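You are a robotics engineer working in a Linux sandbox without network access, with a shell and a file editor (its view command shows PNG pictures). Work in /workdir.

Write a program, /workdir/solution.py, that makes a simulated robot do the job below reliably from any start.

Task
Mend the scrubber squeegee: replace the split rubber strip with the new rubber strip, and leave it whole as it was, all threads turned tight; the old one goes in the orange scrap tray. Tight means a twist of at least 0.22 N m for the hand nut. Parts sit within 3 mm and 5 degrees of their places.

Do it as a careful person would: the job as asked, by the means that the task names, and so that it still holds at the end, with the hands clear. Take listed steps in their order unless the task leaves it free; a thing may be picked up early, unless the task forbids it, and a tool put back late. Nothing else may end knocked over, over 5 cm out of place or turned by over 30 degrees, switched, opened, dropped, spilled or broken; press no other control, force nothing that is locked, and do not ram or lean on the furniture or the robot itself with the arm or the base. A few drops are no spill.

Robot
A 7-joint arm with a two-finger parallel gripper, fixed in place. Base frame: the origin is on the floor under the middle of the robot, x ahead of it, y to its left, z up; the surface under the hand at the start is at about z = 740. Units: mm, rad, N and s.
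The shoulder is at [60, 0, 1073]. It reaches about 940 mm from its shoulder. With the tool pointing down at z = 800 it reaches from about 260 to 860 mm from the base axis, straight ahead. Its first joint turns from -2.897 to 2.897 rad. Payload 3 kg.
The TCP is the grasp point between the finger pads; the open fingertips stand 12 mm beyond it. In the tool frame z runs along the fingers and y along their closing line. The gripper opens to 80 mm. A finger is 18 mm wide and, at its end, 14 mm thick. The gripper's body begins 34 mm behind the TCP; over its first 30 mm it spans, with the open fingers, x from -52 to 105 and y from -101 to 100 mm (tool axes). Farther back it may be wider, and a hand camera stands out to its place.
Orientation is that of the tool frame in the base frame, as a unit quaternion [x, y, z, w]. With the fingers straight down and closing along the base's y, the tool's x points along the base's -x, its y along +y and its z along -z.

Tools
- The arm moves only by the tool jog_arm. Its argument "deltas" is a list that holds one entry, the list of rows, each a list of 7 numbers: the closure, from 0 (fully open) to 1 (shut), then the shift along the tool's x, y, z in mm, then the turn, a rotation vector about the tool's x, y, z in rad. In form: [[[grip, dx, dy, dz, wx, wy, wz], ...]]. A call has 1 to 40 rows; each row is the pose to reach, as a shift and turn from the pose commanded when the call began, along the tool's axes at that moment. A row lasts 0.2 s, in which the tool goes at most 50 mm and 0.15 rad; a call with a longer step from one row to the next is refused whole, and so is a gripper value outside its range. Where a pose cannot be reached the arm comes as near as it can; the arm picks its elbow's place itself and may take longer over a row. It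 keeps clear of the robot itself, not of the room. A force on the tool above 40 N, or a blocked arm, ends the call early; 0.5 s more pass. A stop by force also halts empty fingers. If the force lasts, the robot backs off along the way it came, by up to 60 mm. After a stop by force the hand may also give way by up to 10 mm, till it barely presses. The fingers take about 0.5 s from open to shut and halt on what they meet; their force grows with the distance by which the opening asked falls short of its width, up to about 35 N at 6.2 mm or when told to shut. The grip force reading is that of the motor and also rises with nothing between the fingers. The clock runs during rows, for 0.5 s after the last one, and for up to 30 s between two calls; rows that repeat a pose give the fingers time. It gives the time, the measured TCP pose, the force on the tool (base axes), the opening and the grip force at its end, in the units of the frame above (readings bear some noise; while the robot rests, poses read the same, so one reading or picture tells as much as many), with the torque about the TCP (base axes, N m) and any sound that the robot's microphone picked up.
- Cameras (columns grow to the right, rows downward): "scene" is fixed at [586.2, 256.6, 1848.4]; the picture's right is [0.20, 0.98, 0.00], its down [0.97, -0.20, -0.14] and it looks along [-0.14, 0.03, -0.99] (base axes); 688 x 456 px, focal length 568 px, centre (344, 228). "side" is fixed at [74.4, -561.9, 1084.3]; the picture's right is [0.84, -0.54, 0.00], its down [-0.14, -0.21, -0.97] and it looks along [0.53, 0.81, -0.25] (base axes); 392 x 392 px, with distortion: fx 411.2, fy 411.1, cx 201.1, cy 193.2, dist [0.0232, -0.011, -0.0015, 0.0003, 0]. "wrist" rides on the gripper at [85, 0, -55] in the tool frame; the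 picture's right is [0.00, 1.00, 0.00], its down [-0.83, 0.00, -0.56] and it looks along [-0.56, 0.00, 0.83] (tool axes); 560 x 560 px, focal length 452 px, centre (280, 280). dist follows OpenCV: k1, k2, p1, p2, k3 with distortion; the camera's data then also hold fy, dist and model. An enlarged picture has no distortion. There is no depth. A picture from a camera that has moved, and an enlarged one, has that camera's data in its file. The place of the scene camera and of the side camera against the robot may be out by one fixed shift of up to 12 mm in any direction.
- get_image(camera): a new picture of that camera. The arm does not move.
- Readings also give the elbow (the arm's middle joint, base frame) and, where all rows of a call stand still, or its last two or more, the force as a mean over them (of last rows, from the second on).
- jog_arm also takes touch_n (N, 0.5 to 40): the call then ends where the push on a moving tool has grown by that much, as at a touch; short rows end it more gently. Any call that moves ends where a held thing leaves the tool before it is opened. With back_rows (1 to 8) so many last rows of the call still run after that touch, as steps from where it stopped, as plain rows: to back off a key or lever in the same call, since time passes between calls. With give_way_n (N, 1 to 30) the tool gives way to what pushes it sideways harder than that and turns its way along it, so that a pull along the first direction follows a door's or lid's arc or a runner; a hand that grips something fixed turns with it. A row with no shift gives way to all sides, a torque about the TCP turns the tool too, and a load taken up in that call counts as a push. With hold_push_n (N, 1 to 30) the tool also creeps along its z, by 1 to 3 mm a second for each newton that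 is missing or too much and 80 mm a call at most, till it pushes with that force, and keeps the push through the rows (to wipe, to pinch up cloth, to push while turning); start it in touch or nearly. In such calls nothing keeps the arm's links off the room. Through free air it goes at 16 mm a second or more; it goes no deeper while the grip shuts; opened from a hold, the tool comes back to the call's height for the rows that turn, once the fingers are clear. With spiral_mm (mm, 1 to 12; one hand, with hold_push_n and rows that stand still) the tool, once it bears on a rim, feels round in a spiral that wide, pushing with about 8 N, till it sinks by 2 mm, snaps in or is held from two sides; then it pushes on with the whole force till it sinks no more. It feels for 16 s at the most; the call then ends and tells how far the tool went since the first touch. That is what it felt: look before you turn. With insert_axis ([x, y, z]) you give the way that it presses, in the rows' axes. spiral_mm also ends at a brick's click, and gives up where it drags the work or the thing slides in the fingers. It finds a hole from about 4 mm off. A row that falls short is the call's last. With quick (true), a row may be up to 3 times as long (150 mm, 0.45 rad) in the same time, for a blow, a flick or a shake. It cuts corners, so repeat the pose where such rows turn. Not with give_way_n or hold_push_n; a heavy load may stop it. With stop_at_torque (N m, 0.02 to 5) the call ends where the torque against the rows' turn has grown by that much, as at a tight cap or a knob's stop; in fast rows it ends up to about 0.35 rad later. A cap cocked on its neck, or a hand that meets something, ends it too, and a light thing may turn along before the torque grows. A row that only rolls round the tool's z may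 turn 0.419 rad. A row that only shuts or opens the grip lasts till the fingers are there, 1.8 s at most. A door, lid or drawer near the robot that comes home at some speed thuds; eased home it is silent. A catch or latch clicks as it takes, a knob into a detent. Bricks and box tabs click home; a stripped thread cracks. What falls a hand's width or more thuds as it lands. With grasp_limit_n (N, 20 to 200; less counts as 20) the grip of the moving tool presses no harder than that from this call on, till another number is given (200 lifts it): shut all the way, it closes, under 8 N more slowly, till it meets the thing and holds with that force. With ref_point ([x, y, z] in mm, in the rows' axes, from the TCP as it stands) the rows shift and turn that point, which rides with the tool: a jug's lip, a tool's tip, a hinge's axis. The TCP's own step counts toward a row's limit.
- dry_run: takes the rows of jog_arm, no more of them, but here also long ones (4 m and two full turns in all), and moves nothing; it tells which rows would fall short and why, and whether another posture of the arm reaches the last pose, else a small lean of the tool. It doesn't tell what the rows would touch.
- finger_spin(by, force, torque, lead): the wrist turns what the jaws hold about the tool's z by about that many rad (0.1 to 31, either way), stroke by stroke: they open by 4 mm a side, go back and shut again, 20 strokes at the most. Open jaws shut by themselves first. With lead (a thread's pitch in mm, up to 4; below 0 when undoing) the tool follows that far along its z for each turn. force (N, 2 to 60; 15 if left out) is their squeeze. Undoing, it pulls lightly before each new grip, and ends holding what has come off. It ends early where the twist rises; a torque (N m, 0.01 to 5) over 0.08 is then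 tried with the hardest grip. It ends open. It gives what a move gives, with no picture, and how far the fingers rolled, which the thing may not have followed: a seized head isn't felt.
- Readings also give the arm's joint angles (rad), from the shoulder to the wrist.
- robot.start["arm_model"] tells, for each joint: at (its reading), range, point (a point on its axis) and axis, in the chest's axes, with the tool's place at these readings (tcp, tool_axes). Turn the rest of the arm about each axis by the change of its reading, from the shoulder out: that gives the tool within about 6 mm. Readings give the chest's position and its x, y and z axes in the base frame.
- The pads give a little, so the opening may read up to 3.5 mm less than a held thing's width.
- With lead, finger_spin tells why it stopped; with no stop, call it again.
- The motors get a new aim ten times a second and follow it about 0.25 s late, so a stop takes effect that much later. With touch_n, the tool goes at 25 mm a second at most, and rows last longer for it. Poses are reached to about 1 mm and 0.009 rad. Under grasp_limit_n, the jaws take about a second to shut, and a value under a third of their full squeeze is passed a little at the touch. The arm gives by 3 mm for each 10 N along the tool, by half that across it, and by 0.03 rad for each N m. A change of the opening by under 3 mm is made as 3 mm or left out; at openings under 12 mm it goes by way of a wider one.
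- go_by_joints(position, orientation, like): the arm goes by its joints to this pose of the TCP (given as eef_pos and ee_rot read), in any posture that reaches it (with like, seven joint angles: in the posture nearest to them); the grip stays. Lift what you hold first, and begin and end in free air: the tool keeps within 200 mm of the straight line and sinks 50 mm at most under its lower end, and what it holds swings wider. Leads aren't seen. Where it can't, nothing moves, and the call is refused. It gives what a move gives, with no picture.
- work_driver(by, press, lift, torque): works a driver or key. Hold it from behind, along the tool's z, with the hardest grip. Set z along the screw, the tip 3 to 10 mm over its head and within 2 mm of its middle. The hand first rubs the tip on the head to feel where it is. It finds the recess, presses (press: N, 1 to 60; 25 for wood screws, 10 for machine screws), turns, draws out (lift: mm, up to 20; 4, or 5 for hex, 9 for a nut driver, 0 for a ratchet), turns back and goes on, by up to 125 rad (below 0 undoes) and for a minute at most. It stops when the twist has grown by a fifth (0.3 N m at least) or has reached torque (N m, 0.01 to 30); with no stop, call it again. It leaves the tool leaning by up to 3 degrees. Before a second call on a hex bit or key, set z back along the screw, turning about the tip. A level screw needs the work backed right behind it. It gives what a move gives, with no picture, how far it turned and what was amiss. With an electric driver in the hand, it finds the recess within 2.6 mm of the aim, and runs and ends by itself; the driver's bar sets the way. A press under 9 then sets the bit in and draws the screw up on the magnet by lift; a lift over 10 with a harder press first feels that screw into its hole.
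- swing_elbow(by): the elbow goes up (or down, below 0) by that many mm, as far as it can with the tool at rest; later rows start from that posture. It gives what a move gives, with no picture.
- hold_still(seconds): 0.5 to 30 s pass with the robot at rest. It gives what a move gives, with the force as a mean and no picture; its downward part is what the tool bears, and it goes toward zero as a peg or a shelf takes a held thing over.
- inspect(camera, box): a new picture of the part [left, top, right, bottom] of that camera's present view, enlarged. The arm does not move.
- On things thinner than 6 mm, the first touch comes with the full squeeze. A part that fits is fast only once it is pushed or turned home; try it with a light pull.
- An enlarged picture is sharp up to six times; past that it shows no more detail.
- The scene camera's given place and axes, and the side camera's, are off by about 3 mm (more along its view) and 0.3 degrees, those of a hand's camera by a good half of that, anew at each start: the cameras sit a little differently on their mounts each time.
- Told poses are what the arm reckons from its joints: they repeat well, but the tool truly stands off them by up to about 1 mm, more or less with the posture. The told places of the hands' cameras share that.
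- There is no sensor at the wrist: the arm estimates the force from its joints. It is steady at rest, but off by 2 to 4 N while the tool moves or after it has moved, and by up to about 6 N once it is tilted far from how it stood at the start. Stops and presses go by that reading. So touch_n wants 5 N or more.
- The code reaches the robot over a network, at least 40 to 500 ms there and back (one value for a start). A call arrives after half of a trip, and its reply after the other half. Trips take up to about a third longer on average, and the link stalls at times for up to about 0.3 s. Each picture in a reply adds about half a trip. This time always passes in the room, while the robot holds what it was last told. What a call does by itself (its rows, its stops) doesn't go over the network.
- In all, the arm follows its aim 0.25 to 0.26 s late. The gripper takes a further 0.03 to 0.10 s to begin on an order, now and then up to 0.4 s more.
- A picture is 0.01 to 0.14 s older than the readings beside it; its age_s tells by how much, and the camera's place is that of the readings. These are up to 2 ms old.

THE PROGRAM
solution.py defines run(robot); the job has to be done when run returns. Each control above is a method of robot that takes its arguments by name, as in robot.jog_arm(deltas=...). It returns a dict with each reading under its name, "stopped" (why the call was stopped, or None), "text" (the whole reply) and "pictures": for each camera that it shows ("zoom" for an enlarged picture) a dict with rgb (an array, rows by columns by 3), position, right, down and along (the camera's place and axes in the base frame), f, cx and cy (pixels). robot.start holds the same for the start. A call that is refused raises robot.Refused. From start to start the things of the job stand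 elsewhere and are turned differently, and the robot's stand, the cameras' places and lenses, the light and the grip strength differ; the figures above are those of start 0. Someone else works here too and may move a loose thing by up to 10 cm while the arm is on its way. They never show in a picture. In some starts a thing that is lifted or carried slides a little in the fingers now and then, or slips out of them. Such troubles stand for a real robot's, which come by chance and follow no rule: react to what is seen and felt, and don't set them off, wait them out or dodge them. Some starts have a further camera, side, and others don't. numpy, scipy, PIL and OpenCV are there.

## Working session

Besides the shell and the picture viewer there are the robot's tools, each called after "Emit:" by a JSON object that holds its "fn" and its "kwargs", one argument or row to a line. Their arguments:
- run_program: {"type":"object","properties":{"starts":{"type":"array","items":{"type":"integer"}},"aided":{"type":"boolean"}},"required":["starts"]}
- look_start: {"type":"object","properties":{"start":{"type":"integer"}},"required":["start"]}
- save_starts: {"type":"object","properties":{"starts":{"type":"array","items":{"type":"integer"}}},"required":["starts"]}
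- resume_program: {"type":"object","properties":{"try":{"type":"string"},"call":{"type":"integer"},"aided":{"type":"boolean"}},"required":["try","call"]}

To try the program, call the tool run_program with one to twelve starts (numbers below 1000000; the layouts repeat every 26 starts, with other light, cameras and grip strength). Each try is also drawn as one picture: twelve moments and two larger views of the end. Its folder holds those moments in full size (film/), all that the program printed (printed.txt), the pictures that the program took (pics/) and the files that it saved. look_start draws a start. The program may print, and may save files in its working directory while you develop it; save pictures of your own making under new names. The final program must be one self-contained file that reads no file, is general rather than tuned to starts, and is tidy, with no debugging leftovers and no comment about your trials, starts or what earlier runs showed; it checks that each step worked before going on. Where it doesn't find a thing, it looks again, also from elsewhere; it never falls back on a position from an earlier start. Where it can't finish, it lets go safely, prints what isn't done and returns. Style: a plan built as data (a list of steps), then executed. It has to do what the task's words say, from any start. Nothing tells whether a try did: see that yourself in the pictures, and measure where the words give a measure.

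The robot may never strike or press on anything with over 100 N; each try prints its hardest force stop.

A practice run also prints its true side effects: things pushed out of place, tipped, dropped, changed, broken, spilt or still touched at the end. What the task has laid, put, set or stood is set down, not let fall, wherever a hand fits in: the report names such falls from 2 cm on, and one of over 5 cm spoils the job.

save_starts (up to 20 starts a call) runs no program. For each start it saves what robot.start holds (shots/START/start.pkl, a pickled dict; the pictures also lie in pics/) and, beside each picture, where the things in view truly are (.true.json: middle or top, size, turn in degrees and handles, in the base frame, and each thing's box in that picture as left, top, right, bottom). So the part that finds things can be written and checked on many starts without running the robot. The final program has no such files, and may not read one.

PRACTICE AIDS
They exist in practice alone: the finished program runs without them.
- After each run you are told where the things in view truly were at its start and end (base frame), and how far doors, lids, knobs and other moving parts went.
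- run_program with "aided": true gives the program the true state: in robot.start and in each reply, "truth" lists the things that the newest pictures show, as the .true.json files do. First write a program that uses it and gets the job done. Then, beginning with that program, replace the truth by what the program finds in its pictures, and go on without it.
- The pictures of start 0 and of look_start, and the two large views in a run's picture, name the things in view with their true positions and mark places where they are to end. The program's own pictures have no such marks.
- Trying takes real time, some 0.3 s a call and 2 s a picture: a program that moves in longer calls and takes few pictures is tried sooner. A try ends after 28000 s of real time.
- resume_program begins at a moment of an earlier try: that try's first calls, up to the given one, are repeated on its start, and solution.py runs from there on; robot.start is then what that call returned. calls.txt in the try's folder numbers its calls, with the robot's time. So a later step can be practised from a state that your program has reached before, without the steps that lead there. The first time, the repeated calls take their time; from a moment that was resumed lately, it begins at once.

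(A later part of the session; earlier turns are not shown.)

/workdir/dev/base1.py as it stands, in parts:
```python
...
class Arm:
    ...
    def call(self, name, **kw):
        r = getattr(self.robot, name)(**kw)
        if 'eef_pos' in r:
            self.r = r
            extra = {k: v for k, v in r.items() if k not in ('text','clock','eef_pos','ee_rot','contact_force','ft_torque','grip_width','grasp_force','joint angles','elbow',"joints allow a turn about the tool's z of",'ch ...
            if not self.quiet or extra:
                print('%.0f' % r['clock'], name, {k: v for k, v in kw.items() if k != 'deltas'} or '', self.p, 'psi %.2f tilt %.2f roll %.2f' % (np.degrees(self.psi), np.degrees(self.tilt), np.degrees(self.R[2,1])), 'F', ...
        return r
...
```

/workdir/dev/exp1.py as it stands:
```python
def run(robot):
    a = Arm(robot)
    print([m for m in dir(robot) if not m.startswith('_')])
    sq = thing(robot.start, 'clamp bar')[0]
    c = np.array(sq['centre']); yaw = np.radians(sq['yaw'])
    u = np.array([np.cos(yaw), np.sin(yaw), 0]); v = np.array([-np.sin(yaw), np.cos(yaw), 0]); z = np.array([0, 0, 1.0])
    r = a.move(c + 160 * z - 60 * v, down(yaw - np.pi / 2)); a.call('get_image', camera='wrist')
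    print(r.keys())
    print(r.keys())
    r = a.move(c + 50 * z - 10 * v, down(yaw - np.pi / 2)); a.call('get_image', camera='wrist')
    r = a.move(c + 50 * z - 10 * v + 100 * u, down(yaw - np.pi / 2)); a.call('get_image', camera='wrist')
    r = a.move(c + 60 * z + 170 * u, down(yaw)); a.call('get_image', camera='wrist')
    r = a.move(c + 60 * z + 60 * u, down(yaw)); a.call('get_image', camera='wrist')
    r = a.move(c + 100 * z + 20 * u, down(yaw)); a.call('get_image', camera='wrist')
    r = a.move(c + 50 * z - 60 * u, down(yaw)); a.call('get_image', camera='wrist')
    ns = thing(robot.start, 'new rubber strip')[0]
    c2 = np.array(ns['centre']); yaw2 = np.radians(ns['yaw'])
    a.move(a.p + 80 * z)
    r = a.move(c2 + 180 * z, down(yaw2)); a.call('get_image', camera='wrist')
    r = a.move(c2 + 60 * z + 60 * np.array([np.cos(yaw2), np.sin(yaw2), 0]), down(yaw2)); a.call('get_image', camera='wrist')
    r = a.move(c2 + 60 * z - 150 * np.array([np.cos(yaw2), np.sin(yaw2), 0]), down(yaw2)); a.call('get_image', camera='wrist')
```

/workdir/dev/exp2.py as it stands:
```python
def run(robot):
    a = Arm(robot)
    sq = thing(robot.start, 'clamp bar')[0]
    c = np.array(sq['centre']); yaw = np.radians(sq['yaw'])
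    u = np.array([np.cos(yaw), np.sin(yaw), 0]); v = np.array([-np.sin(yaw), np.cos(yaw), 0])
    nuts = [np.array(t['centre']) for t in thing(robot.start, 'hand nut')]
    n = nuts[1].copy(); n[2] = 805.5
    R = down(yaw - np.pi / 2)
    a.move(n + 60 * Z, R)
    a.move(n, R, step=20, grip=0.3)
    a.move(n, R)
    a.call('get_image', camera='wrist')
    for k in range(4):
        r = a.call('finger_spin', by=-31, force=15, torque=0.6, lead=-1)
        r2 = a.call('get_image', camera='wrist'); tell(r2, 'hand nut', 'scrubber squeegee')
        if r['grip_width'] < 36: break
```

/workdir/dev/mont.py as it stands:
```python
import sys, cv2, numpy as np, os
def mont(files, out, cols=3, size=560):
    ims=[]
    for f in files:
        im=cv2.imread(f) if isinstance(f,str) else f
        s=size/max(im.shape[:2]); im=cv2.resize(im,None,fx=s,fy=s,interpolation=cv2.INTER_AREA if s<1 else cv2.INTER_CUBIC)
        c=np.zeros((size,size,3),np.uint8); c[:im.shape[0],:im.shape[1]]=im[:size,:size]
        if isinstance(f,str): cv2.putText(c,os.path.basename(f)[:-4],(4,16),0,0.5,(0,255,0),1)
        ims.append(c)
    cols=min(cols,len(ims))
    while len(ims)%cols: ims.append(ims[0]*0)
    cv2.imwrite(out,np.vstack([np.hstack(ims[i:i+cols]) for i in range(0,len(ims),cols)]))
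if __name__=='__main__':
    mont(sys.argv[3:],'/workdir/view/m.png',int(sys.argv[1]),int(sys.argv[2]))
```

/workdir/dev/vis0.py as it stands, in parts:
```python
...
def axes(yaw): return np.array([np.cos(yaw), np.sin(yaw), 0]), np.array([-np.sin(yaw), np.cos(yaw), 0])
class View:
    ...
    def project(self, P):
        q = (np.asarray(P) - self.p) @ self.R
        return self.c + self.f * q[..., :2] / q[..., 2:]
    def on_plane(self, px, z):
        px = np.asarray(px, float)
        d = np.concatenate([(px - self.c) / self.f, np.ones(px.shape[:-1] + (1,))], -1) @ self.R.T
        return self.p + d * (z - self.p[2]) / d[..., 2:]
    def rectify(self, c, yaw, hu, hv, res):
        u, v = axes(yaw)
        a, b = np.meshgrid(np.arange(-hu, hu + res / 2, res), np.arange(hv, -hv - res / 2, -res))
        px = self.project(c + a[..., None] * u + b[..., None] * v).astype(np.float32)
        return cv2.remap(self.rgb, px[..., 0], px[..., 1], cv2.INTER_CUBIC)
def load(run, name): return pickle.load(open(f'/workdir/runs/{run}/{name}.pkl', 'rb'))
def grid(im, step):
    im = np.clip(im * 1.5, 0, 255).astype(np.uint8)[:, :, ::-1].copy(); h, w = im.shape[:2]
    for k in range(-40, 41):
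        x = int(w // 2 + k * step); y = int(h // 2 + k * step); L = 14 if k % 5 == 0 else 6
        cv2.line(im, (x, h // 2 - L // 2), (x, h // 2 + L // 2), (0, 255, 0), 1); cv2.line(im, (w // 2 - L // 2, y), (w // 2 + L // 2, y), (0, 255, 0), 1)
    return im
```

View /workdir/view/m.png

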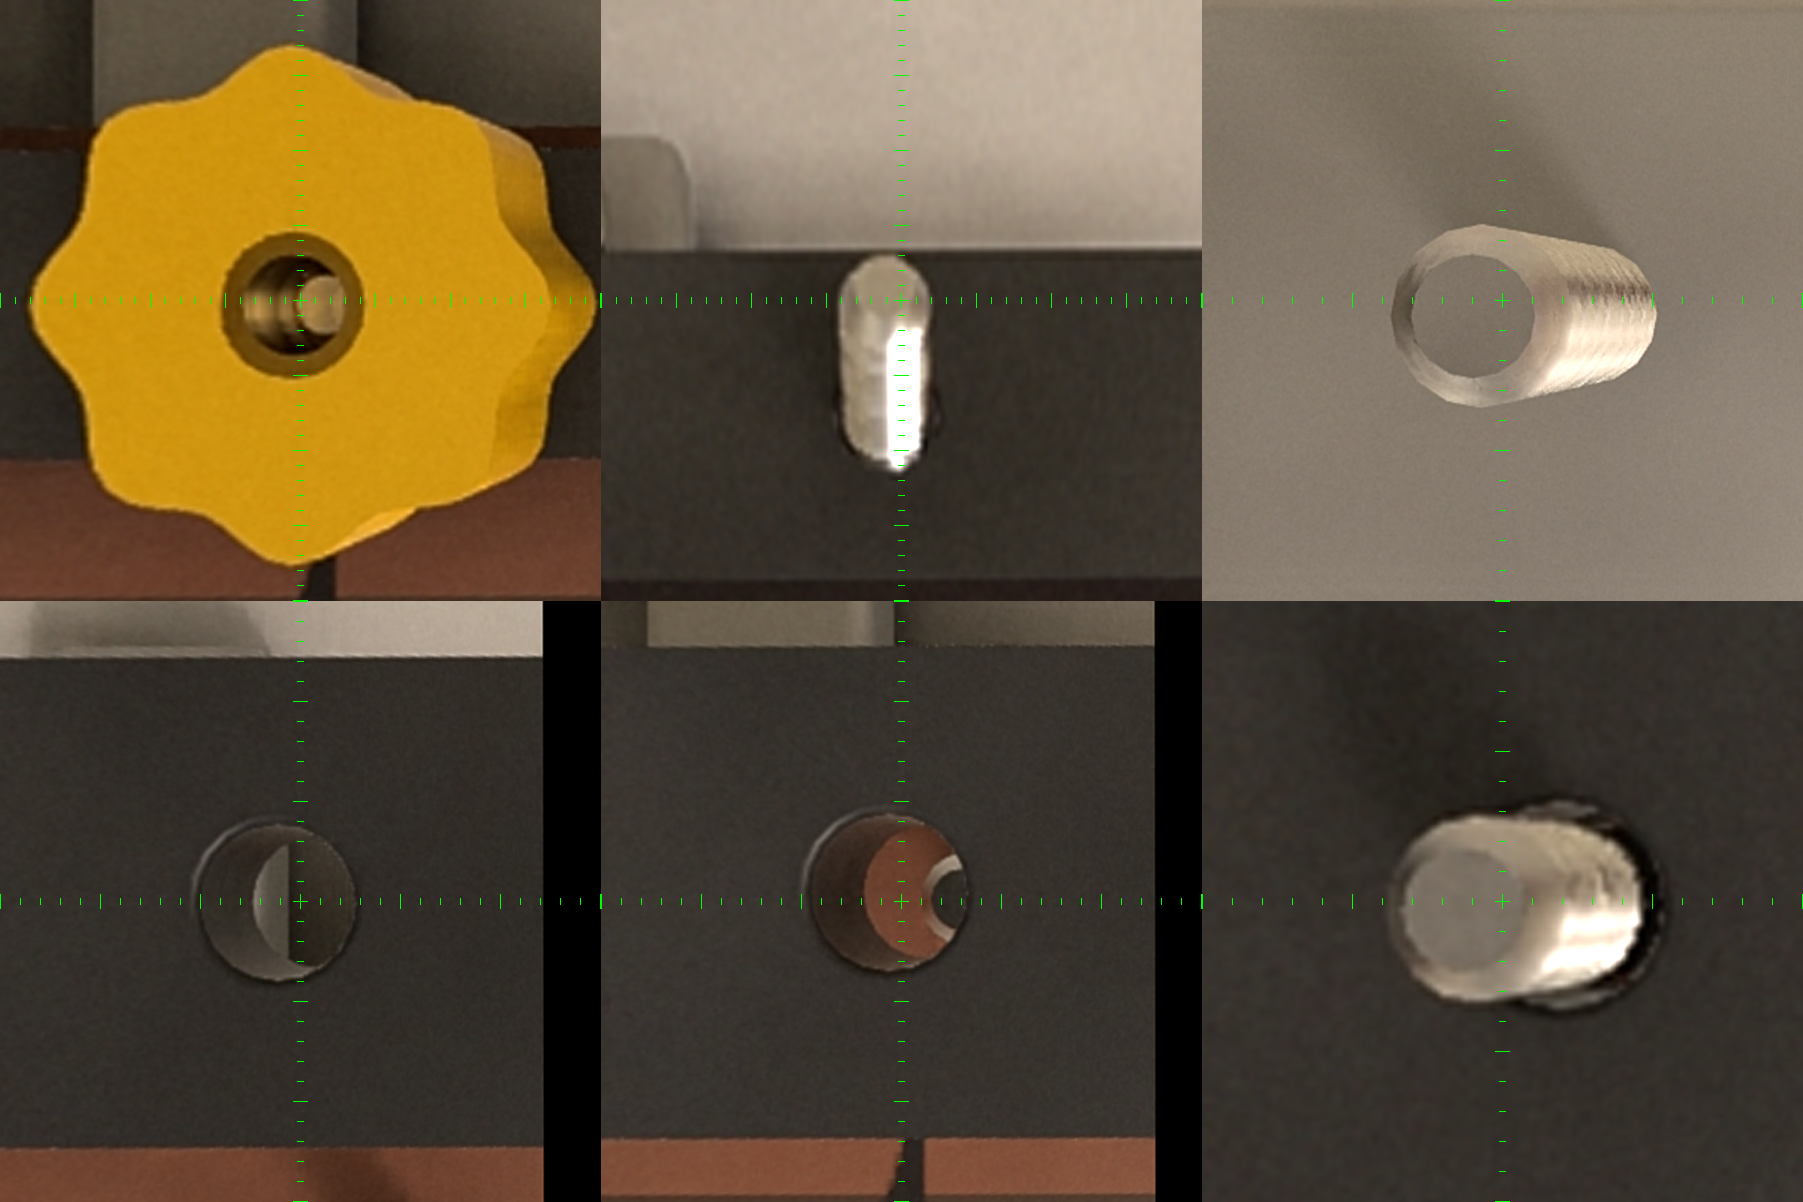

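```bash
cd /workdir/dev; cat >> vis0.py <<'EOF'

def sample(im, px):
    shape = px.shape[:-1]
    px = px.reshape(-1, shape[-1], 2).astype(np.float32)
    return cv2.remap(im, px[..., 0], px[..., 1], cv2.INTER_LINEAR).reshape(shape + im.shape[2:])

def arc(centre, radius, n=40, start=0.0, span=2 * np.pi):
    a = start + span * (np.arange(n) + 0.5) / n
    out = np.stack([np.cos(a), np.sin(a), 0 * a], 1)
    return centre + radius * out, np.cross(Z, out)

def match(view, parts, reach):
    pts, tangents = (np.vstack(x) for x in zip(*parts))
    along = view.project(pts + 0.01 * tangents) - view.project(pts)
    normal = along[:, ::-1] * [1, -1] / np.linalg.norm(along, axis=1, keepdims=True)
    scale = view.f / np.linalg.norm(pts.mean(0) - view.p)
    shift = np.zeros(3)
    for step, n in ((0.3, int(reach / 0.3)), (0.04, 10)):
        soft = cv2.GaussianBlur(np.sqrt(view.rgb), (0, 0), max(0.8, 0.7 * step * scale))
        g = step * np.arange(-n, n + 1)
        shifts = shift + np.stack([*np.meshgrid(g, g), np.zeros((len(g), len(g)))], -1).reshape(-1, 3)
        px = view.project(pts + shifts[:, None])
        gx, gy = (sample(cv2.Scharr(soft, -1, *d, scale=1 / 32), px) for d in ((1, 0), (0, 1)))
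        across = np.linalg.norm(gx * normal[:, :1] + gy * normal[:, 1:], axis=-1)
        lengthwise = np.linalg.norm(gx * normal[:, 1:] - gy * normal[:, :1], axis=-1)
        score = np.sqrt(np.maximum(across - lengthwise, 0)).mean(1)
        shift = shifts[score.argmax()]
        if step > 0.1: contrast = score.max() / np.median(score)
    return shift, score.max(), contrast

def nut_top(view, guess, reach=6):
    shift, score, con = match(view, [arc(guess, 4.75), arc(guess, 3.3)], reach)
    return guess + shift, score, con

def stud_top(view, guess, reach=6, length=10):
    away = guess - view.p; a = np.arctan2(away[1], away[0]); u, v = axes(a)
    parts = [arc(guess, 2.0, 20), arc(guess - Z, 3.0, 30, a - np.pi / 2, np.pi)]
    hs = np.linspace(1.5, length, 10)[:, None]
    for s in (-3, 3): parts.append((guess + s * v - hs * Z, np.tile(Z, (10, 1))))
    shift, score, con = match(view, parts, reach)
    return guess + shift, score, con
EOF
cat > t2.py <<'EOF'
from vis0 import *
import time
r='009_start0'; yaw=np.radians(-86); u,v=axes(yaw); c=np.array([519,232.6,0])
obs=[]
for k,s in enumerate((100,-100)):
    for j in [0,1,2,3,4,'at']:
        d=load(r,f'nut{k}_{j}'); V=View(d['pic']); t=time.time()
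        P,sc,con=nut_top(V,c+s*u+808*Z)
        obs.append((k,d['pic'],V.project(P)))
        print(k,j,P,'%.2f %.1f'%(sc,con),V.project(P),'%.2f s'%(time.time()-t))
def res(x,show=False):
    out=[]
    for k,pic,px in obs:
        V=View(pic,x[:6]*[1,1,1,.001,.001,.001]); P=x[6+3*k:9+3*k]
        e=(V.on_plane(px,P[2])-P)[:2]; out+=list(e/0.15)
        if show: print(k,e)
    return np.r_[out,x[:3]/2,x[3:6]/3,(x[8]-808)/1,(x[11]-808)/1]
x0=np.r_[np.zeros(6),c+100*u+808*Z,c-100*u+808*Z]
s=least_squares(res,x0); res(s.x,True); print(s.x); print(np.sqrt(np.diag(np.linalg.inv(s.jac.T@s.jac)))); print(np.linalg.norm(s.x[6:9]-s.x[9:12]))
m=s.x[:6]*[1,1,1,.001,.001,.001]
for k,sg in enumerate((100,-100)):
    for n in [f'nut{k}_held',f'barstud{k}_0',f'barstud{k}_1',f'stud{k}_0',f'stud{k}_1',f'stud{k}_2']+(['bar_open','bar_side'] if k==0 else ['bare','stud0_1']):
        V=View(load(r,n)['pic'],m); g=c+sg*u+(s.x[8+3*k]-6)*Z
        P,sc,con=stud_top(V,g+[2,-3,0]); print(n,P,'%.2f %.1f'%(sc,con),V.project(P))
EOF
python3 t2.py
```

```text
0 0 [525.64 133.28 808.  ] 1.19 9.3 [281.81 188.32] 0.04 s
0 1 [525.98 133.56 808.  ] 1.22 10.5 [277.74 182.09] 0.03 s
0 2 [525.64 132.92 808.  ] 0.98 8.4 [283.73 186.33] 0.03 s
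0 3 [525.46 134.26 808.  ] 1.12 9.4 [283.38 391.27] 0.03 s
0 4 [525.68 132.88 808.  ] 1.34 11.7 [281.86  88.6 ] 0.03 s
0 at [527.56 132.58 808.  ] 1.24 8.2 [277.67 488.53] 0.03 s
1 0 [512.1 333.  808. ] 1.05 8.8 [278.39 183.22] 0.03 s
1 1 [512.32 333.04 808.  ] 1.24 11.2 [279.81 184.28] 0.03 s
1 2 [512.06 332.66 808.  ] 0.94 8.5 [279.2  186.95] 0.03 s
1 3 [511.84 333.98 808.  ] 0.97 7.8 [280.2  390.54] 0.03 s
1 4 [511.9  332.84 808.  ] 1.24 10.3 [280.24  90.03] 0.03 s
1 at [514.08 333.1  808.  ] 1.14 8.1 [282.3  488.98] 0.03 s
0 [0.04 0.  ]
0 [0.01 0.11]
0 [-0.05 -0.03]
0 [-0.01  0.05]
0 [ 0.05 -0.12]
0 [-0.05 -0.02]
1 [ 0.12 -0.01]
1 [-0.02 -0.16]
1 [ 0.01 -0.05]
1 [-0.01  0.03]
1 [-0.1   0.09]
1 [0.  0.1]
[ -0.22  -0.28   1.22   0.18  -0.69   1.03 525.88 133.18 808.16 512.26 332.92 808.17]
[0.25 0.43 0.56 1.89 2.39 1.38 0.07 0.07 0.67 0.07 0.07 0.67]
200.20156892981456
nut0_held [525.92 133.74 802.16] 1.28 6.6 [281.61 320.43]
barstud0_0 [525.88 134.08 802.16] 1.08 8.3 [288.25 137.75]
barstud0_1 [525.8  133.78 802.16] 1.22 6.7 [282.69 276.63]
stud0_0 [525.92 133.56 802.16] 0.65 5.2 [280.31 140.41]
stud0_1 [525.84 133.74 802.16] 0.79 4.3 [281.66 279.96]
stud0_2 [525.62 133.92 802.16] 0.69 7.8 [283.8  236.95]
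bar_open [526.06 133.72 802.16] 0.95 7.6 [282.07 154.08]
bar_side [526.14 133.74 802.16] 0.75 6.3 [471.05  87.74]
nut1_held [512.4  333.3  802.17] 1.29 6.5 [280.1  322.31]
barstud1_0 [512.1  332.88 802.17] 1.16 8.4 [284.87 137.04]
barstud1_1 [512.14 333.22 802.17] 1.28 7.5 [281.84 276.98]
stud1_0 [512.18 333.22 802.17] 0.62 4.9 [282.97 144.69]
stud1_1 [512.04 333.14 802.17] 0.77 4.3 [280.56 279.58]
stud1_2 [512.3  333.08 802.17] 0.66 8.6 [292.05 248.12]
bare [511.76 329.88 802.17] 0.84 3.1 [283.15 378.56]
stud0_1 [507.62 322.96 802.17] 0.00 nan [291.51 624.88]/workdir/dev/vis0.py:61: RuntimeWarning: invalid value encountered in scalar divide
  if step > 0.1: contrast = score.max() / np.median(score)
```

```bash
cd /workdir/dev; cat > t3.py <<'EOF'
from vis0 import *
import json
ims=[]
for i in range(26):
    s=pickle.load(open(f'../shots/{i}/start.pkl','rb')); T=json.load(open(f'../shots/{i}/pics/000_scene.true.json'))['things']
    g=lambda n:[t for t in T if t['name']==n][0]
    b=g('clamp bar'); c=np.array(b['centre']); c[2]=740; yaw=np.radians(b['yaw']); u,v=axes(yaw)
    V=View(s['pictures']['scene']); res=3.2
    im=np.clip(V.rectify(c,yaw,620,430,res)*1.2,0,255).astype(np.uint8)[:,:,::-1].copy()
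    px=lambda P:(int(((P-c)@u+620)/res),int((430-(P-c)@v)/res))
    pts=[]
    for t,L,W in ((g('new rubber strip'),160,35),(g('orange scrap tray'),180,55)):
        p=np.array(t.get('centre',t.get('top'))); a,bb=axes(np.radians(t['yaw']))
        if 'top' in t: a,bb=bb,a
        pts+=[px(p+x*L*a+y*W*bb) for x in(-1,1) for y in (-1,1)]
    cv2.polylines(im,[cv2.convexHull(np.array(pts))],True,(0,255,0),1)
    for rr in (780,330): cv2.circle(im,px(np.array([60,0,740.])),int(rr/res),(255,255,0),1)
    cv2.putText(im,str(i),(5,20),0,.7,(0,255,255),2); ims.append(im)
while len(ims)%5: ims.append(ims[0]*0)
cv2.imwrite('../view/m.png',np.vstack([np.hstack(ims[i:i+5]) for i in range(0,len(ims),5)]))
EOF
python3 t3.py
```

```text
(no output)
```

View /workdir/view/m.png

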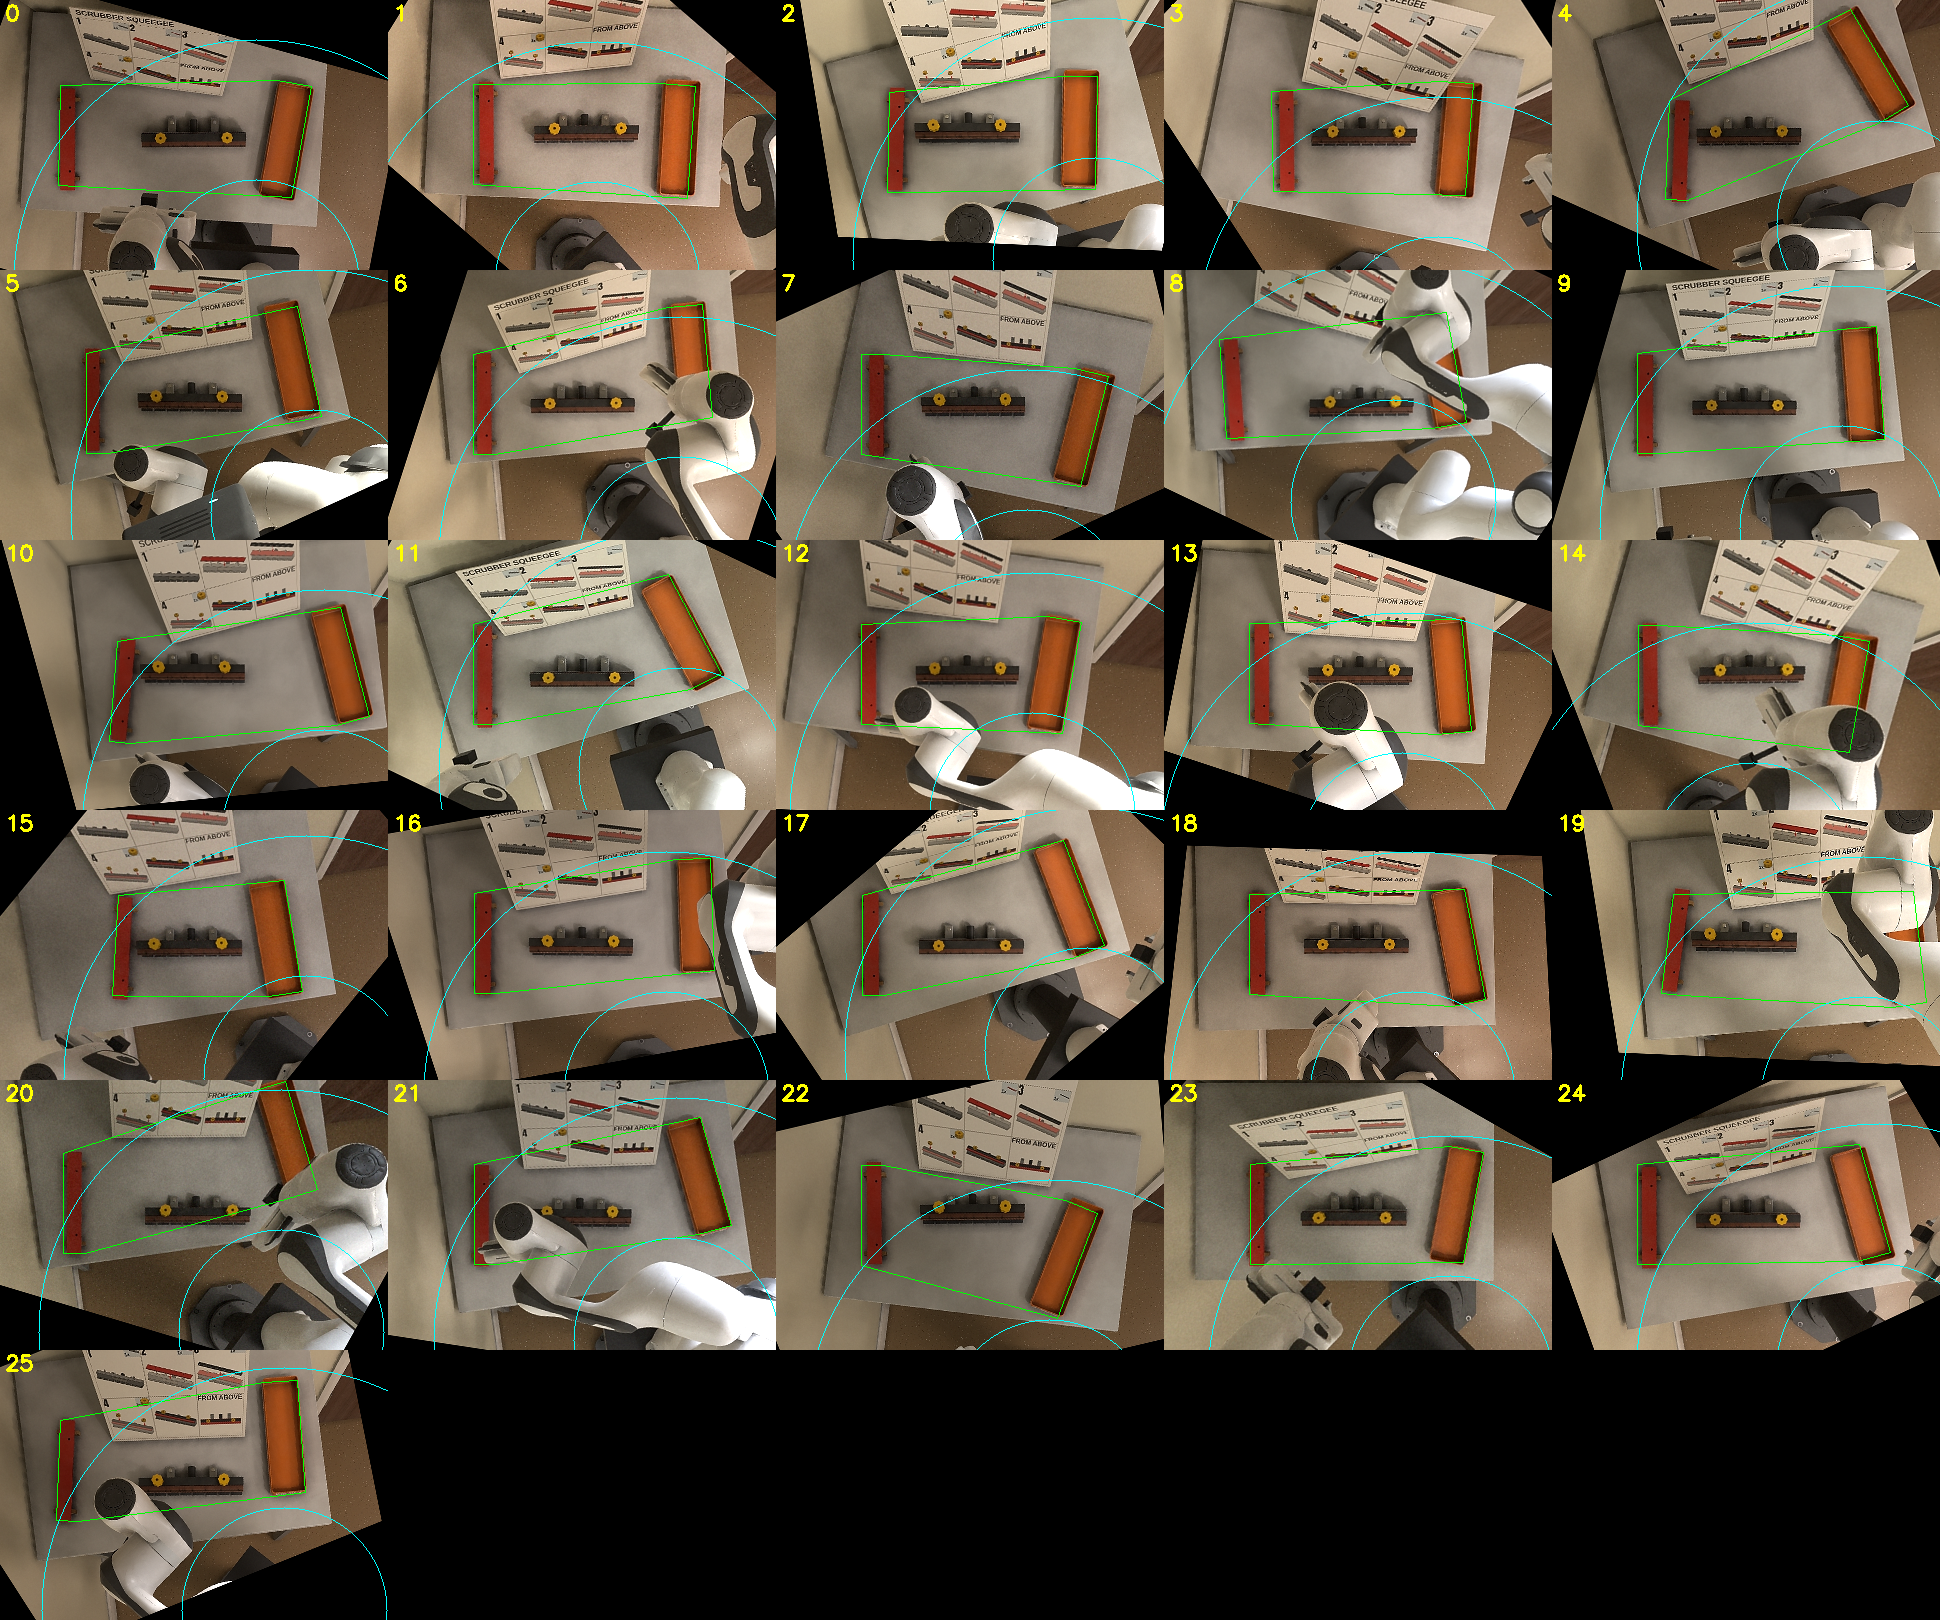

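```bash
cd /workdir/dev; cat >> vis0.py <<'EOF'

from collections import namedtuple
from scipy.ndimage import gaussian_filter1d
Shape = namedtuple('Shape', 'front back thick hole')
BAR = Shape(-12.0, 12.0, 10.0, 3.8)
STRIP = Shape(-30.0, 15.0, 5.0, 3.6)

def frame(yaw, pitch=0.0):
    return Rot.from_euler('ZY', [yaw, pitch]).as_matrix()

def edge_points(view, shape, origin, R, stations, slack):
    """Pixels of the first clear edge met on each side when going outward from the part's middle."""
    middle, half = (shape.front + shape.back) / 2, (shape.back - shape.front) / 2
    t = np.arange(max(2.0, half - slack), half + slack, 0.1)
    soft = cv2.GaussianBlur(np.sqrt(view.rgb), (0, 0), 0.8)
    found = []
    for side in (-1, 1):
        P = origin + stations[:, None, None] * R[:, 0] + (middle + side * t)[None, :, None] * R[:, 1]
        px = view.project(P)
        seen = ((px > 2) & (px < np.array(view.rgb.shape[1::-1]) - 3)).all((1, 2))
        g = np.linalg.norm(gaussian_filter1d(sample(soft, px), 1.5, axis=1, order=1), axis=-1)
        for i in np.flatnonzero(seen):
            peaks = np.flatnonzero((g[i, 1:-1] >= g[i, :-2]) & (g[i, 1:-1] > g[i, 2:]) & (g[i, 1:-1] > 0.35 * g[i].max())) + 1
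            if len(peaks) and g[i].max() > 0.04:
                found.append((side, *px[i, peaks[0]]))
    return np.array(found).reshape(-1, 3)

def fit_flat(view, shape, origin, yaw, stations, slack=7.0, free=True, reach=8):
    pitch = 0.0
    for it in range(2):
        R = frame(yaw, pitch)
        st = stations[np.abs(np.abs(stations) - 100) > 7]
        E = edge_points(view, shape, origin, R, st, slack if it == 0 else 2.5)
        rays = view.on_plane(E[:, 1:], 0.0) - view.p
        want = np.where(E[:, 0] < 0, shape.front, shape.back)
        def pose(x): return origin + x[0] * R[:, 1] + x[2] * Z, frame(yaw + x[1] / 100, pitch + x[3] / 100)
        def res(x):
            o, Rx = pose(x); c = (view.p - o) @ Rx; d = rays @ Rx
            depth = np.where((c[1] - want) * E[:, 0] > 0, -shape.thick, 0)
            return np.r_[c[1] + d[:, 1] * (depth - c[2]) / d[:, 2] - want, x[2:] * (0.01 if free else 10)]
        x = least_squares(res, np.zeros(4), loss='soft_l1', f_scale=0.2).x
        x = least_squares(res, x, loss='cauchy', f_scale=0.1).x
        r = res(x)[:-2]; good = np.abs(r) < 0.3
        origin, yaw, pitch = pose(x)[0], yaw + x[1] / 100, pitch + x[3] / 100
    R = frame(yaw, pitch)
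    h = origin + 100 * R[:, 0]
    away = h - view.p; a = np.arctan2(away[1], away[0])
    shift, score, con = match(view, [arc(h, shape.hole), arc(h - shape.thick * Z, shape.hole, 12, a - 1, 2)], reach)
    return origin + (shift @ R[:, 0]) * R[:, 0], yaw, pitch, (good[E[:, 0] < 0].sum(), good[E[:, 0] > 0].sum(), len(st)), r[good].std(), shift @ R[:, 1], score, con
EOF
cat > t4.py <<'EOF'
from vis0 import *
import json
r='009_start0'; yaw=np.radians(-86); u,v=axes(yaw); c=np.array([519,232.6,0])
m=np.array([-0.22,-0.28,1.22,0.18e-3,-0.69e-3,1.03e-3])
def show(n,o): print(n,o[0],'yaw %.2f pitch %.2f'%(np.degrees(o[1]),np.degrees(o[2])),o[3],'sd %.3f holeoff %.2f score %.2f con %.1f'%o[4:])
for n in ['bar_up','bar_side','bar_down']:
    d=load(r,n); V=View(d['pic'],m); R=d['R']; y=np.arctan2(R[1,0],R[0,0])
    o=fit_flat(V,BAR,d['p']-30*R[:,0]-3*Z,y,np.arange(46,112,2.)); show(n,o); print('   in tool',R.T@(o[0]-d['p']),np.degrees(o[1]-y))
d=load(r,'bar_parked'); V=View(d['pic'],m); show('parked',fit_flat(V,BAR,np.array([372,221,750.]),yaw,np.arange(-140,112,4.)))
for n in ['old_grip','old_up','old_tray']:
    d=load(r,n); V=View(d['pic'],m); R=d['R']; y=np.arctan2(R[1,0],R[0,0])
    o=fit_flat(V,STRIP,d['p']-7.5*R[:,1]-5.5*Z,y,np.arange(16,82,2.)); show(n,o); print('   in tool',R.T@(o[0]-d['p']),np.degrees(o[1]-y))
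pic=json.load(open('../runs/004_start0/pics/023_wrist.json')); pic['rgb']=cv2.imread('../runs/004_start0/pics/023_wrist.png')[:,:,::-1]
V=View(pic,m); y=np.radians(-177); uu,vv=axes(y)
for h in (3.3,3.4,3.5,3.6,3.7,3.8):
    o=fit_flat(V,STRIP._replace(hole=h),np.array([486,626,759.])+7.5*vv,y,np.arange(-60,112,3.)); show('new %.1f'%h,o)
for h in (3.6,3.7,3.8,3.9):
    d=load(r,'bar_up'); V=View(d['pic'],m); R=d['R']; y=np.arctan2(R[1,0],R[0,0])
    o=fit_flat(V,BAR._replace(hole=h),d['p']-30*R[:,0]-3*Z,y,np.arange(46,112,2.)); show('bar %.1f'%h,o)
EOF
python3 t4.py
```

```text
bar_up [519.56 233.4  821.5 ] yaw -85.95 pitch 0.11 (np.int64(26), np.int64(23), 26) sd 0.043 holeoff 0.02 score 0.74 con 8.8
   in tool [-31.43  -0.84   2.76] 0.07444775528611365
bar_side [548.82 236.13 821.24] yaw -85.87 pitch 0.15 (np.int64(26), np.int64(21), 26) sd 0.032 holeoff 0.01 score 0.71 con 8.1
   in tool [-31.29  -0.39   2.77] 0.15739446830904782
bar_down [370.21 223.7  750.39] yaw -85.87 pitch 0.02 (np.int64(26), np.int64(26), 26) sd 0.030 holeoff 0.01 score 1.07 con 11.3
   in tool [-31.24  -0.47   3.55] 0.15551364690397915
parked [370.16 223.47 749.68] yaw -85.90 pitch -0.07 (np.int64(56), np.int64(55), 57) sd 0.128 holeoff -0.07 score 1.05 con 11.0
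old_grip [522.94 225.1  773.52] yaw -85.91 pitch 0.09 (np.int64(32), np.int64(33), 33) sd 0.017 holeoff -8.76 score 0.00 con nan
   in tool [  7.59 -11.1   13.12] 0.11857982020389377
old_up [522.72 225.2  808.38] yaw -85.93 pitch 0.09 (np.int64(31), np.int64(33), 33) sd 0.017 holeoff -8.76 score 0.00 con nan
   in tool [  7.6  -11.19  12.86] 0.09361466669966362
old_tray [516.07 -67.15 836.9 ] yaw 174.23 pitch -0.18 (np.int64(32), np.int64(33), 33) sd 0.021 holeoff 8.98 score 0.00 con nan
   in tool [  7.26 -10.17  12.42] 0.07589635540413789
new 3.3 [486.33 619.05 758.9 ] yaw -176.39 pitch 0.03 (np.int64(53), np.int64(53), 53) sd 0.060 holeoff -0.16 score 0.79 con 7.8
new 3.4 [487.57 619.13 758.9 ] yaw -176.39 pitch 0.03 (np.int64(53), np.int64(53), 53) sd 0.060 holeoff 0.52 score 0.74 con 7.5
new 3.5 [487.59 619.13 758.9 ] yaw -176.39 pitch 0.03 (np.int64(53), np.int64(53), 53) sd 0.060 holeoff 0.26 score 0.84 con 8.4
new 3.6 [487.51 619.12 758.9 ] yaw -176.39 pitch 0.03 (np.int64(53), np.int64(53), 53) sd 0.060 holeoff 0.25 score 0.91 con 9.3
new 3.7 [487.33 619.11 758.9 ] yaw -176.39 pitch 0.03 (np.int64(53), np.int64(53), 53) sd 0.060 holeoff 0.18 score 1.00 con 10.0
new 3.8 [487.33 619.11 758.9 ] yaw -176.39 pitch 0.03 (np.int64(53), np.int64(53), 53) sd 0.060 holeoff 0.24 score 1.09 con 10.8
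bar 3.6 [519.53 233.83 821.5 ] yaw -85.95 pitch 0.11 (np.int64(26), np.int64(23), 26) sd 0.043 holeoff -0.01 score 0.63 con 7.8
bar 3.7 [519.54 233.75 821.5 ] yaw -85.95 pitch 0.11 (np.int64(26), np.int64(23), 26) sd 0.043 holeoff -0.10 score 0.64 con 7.7
bar 3.8 [519.56 233.4  821.5 ] yaw -85.95 pitch 0.11 (np.int64(26), np.int64(23), 26) sd 0.043 holeoff 0.02 score 0.74 con 8.8
bar 3.9 [519.56 233.44 821.5 ] yaw -85.95 pitch 0.11 (np.int64(26), np.int64(23), 26) sd 0.043 holeoff 0.02 score 0.86 con 9.1/workdir/dev/vis0.py:61: RuntimeWarning: invalid value encountered in scalar divide
  if step > 0.1: contrast = score.max() / np.median(score)
```

```bash
cd /workdir/dev; cat > t5.py <<'EOF'
from vis0 import *
import json
from mont import mont
r='009_start0'
m=np.array([-0.22,-0.28,1.22,0.18e-3,-0.69e-3,1.03e-3])
a=np.arctan2(85,125); M=np.array([[0,1,0],[-np.cos(a),0,-np.sin(a)],[-np.sin(a),0,np.cos(a)]]).T
def tool(pic):
    V=View(pic); R=V.R@M.T; return V.p-R@[85,0,-55],R
def show(n,o): print(n,o[0],'yaw %.2f pitch %.2f'%(np.degrees(o[1]),np.degrees(o[2])),'sd %.3f holeoff %.2f score %.2f con %.1f'%o[4:])
pic=json.load(open('../runs/004_start0/pics/023_wrist.json')); pic['rgb']=cv2.imread('../runs/004_start0/pics/023_wrist.png')[:,:,::-1]
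V=View(pic,m); y=np.radians(-177); uu,vv=axes(y)
for h in (3.8,3.9,4.0,4.1,4.2):
    o=fit_flat(V,STRIP._replace(hole=h),np.array([486,626,759.])+7.5*vv,y,np.arange(-60,112,3.)); show('new %.1f'%h,o)
ims=[grid(V.rectify(o[0]+100*axes(o[1])[0],o[1],10,10,1/30),30)]
for h in (3.9,4.0,4.1,4.2):
  for n in ('bar_up','bar_side','bar_down'):
    d=load(r,n); V=View(d['pic'],m); p,R=tool(d['pic']); y=np.arctan2(R[1,0],R[0,0])
    o=fit_flat(V,BAR._replace(hole=h),d['p']-30*R[:,0]-3*Z,y,np.arange(46,112,2.)); show('bar %.1f'%h,o); print('     ',R.T@(o[0]-p),np.degrees(o[1]-y),p-d['p'])
ims.append(grid(V.rectify(o[0]+100*axes(o[1])[0],o[1],10,10,1/30),30))
for n in ('nut0_held','nut1_held','nut0_up'):
    d=load(r,n); V=View(d['pic'],m); p,R=tool(d['pic']); P,s,c=nut_top(V,p+2*Z); print(n,R.T@(P-p),s,c)
ims.append(grid(V.rectify(P,0,20,20,1/15),15))
mont(ims,'../view/m.png',3,601)
EOF
python3 t5.py
```

```text
new 3.8 [487.33 619.11 758.9 ] yaw -176.39 pitch 0.03 sd 0.060 holeoff 0.24 score 1.09 con 10.8
new 3.9 [487.29 619.11 758.9 ] yaw -176.39 pitch 0.03 sd 0.060 holeoff 0.20 score 1.12 con 11.1
new 4.0 [487.25 619.1  758.9 ] yaw -176.39 pitch 0.03 sd 0.060 holeoff 0.24 score 1.10 con 11.0
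new 4.1 [487.21 619.1  758.9 ] yaw -176.39 pitch 0.03 sd 0.060 holeoff 0.23 score 1.03 con 10.4
new 4.2 [487.17 619.1  758.9 ] yaw -176.39 pitch 0.03 sd 0.060 holeoff 0.23 score 0.92 con 9.4
bar 3.9 [519.54 233.44 821.75] yaw -85.95 pitch 0.27 sd 0.049 holeoff 0.06 score 0.86 con 9.3
      [-30.97  -0.03   2.78] -0.033722555509047715 [0.81 0.55 0.25]
bar 3.9 [548.86 236.06 821.04] yaw -85.90 pitch -0.02 sd 0.038 holeoff 0.05 score 0.83 con 8.6
      [-30.98   0.03   3.29] 0.013084533318900514 [0.49 0.26 0.25]
bar 3.9 [370.26 223.7  750.32] yaw -85.91 pitch -0.05 sd 0.030 holeoff 0.05 score 1.02 con 10.7
      [-31.02   0.02   4.03] 0.008466313556944929 [0.59 0.27 0.47]
bar 4.0 [519.54 233.47 821.75] yaw -85.95 pitch 0.27 sd 0.049 holeoff -0.04 score 0.78 con 8.4
      [-30.99  -0.03   2.78] -0.033722555509047715 [0.81 0.55 0.25]
bar 4.0 [548.86 236.03 821.04] yaw -85.90 pitch -0.02 sd 0.038 holeoff -0.20 score 0.73 con 7.6
      [-30.96   0.03   3.29] 0.013084533318900514 [0.49 0.26 0.25]
bar 4.0 [370.27 223.6  750.32] yaw -85.91 pitch -0.05 sd 0.030 holeoff -0.22 score 0.79 con 9.7
      [-30.92   0.02   4.03] 0.008466313556944929 [0.59 0.27 0.47]
bar 4.1 [519.55 233.27 821.75] yaw -85.95 pitch 0.27 sd 0.049 holeoff -0.05 score 0.77 con 8.7
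      [-30.79  -0.03   2.78] -0.033722555509047715 [0.81 0.55 0.25]
bar 4.1 [548.87 235.95 821.04] yaw -85.90 pitch -0.02 sd 0.038 holeoff -0.14 score 0.72 con 7.2
      [-30.87   0.03   3.29] 0.013084533318900514 [0.49 0.26 0.25]
bar 4.1 [370.28 223.45 750.32] yaw -85.91 pitch -0.05 sd 0.030 holeoff -0.07 score 0.79 con 8.5
      [-30.77   0.02   4.03] 0.008466313556944929 [0.59 0.27 0.47]
bar 4.2 [519.56 233.23 821.75] yaw -85.95 pitch 0.27 sd 0.049 holeoff -0.09 score 0.67 con 8.0
      [-30.76  -0.03   2.78] -0.033722555509047715 [0.81 0.55 0.25]
bar 4.2 [548.87 235.85 821.04] yaw -85.90 pitch -0.02 sd 0.038 holeoff -0.11 score 0.63 con 6.9
      [-30.77   0.03   3.29] 0.013084533318900514 [0.49 0.26 0.25]
bar 4.2 [370.29 223.33 750.32] yaw -85.91 pitch -0.05 sd 0.030 holeoff 0.00 score 0.71 con 7.8
      [-30.64   0.02   4.03] 0.008466313556944929 [0.59 0.27 0.47]
nut0_held [ 0.29  0.02 -2.  ] 1.1342949647416023 8.815211998806232
nut1_held [-1.28  0.03 -2.  ] 1.0616853405277342 8.357990999331784
nut0_up [ 0.21  0.02 -2.  ] 1.517241696201598 9.699861262884843
```

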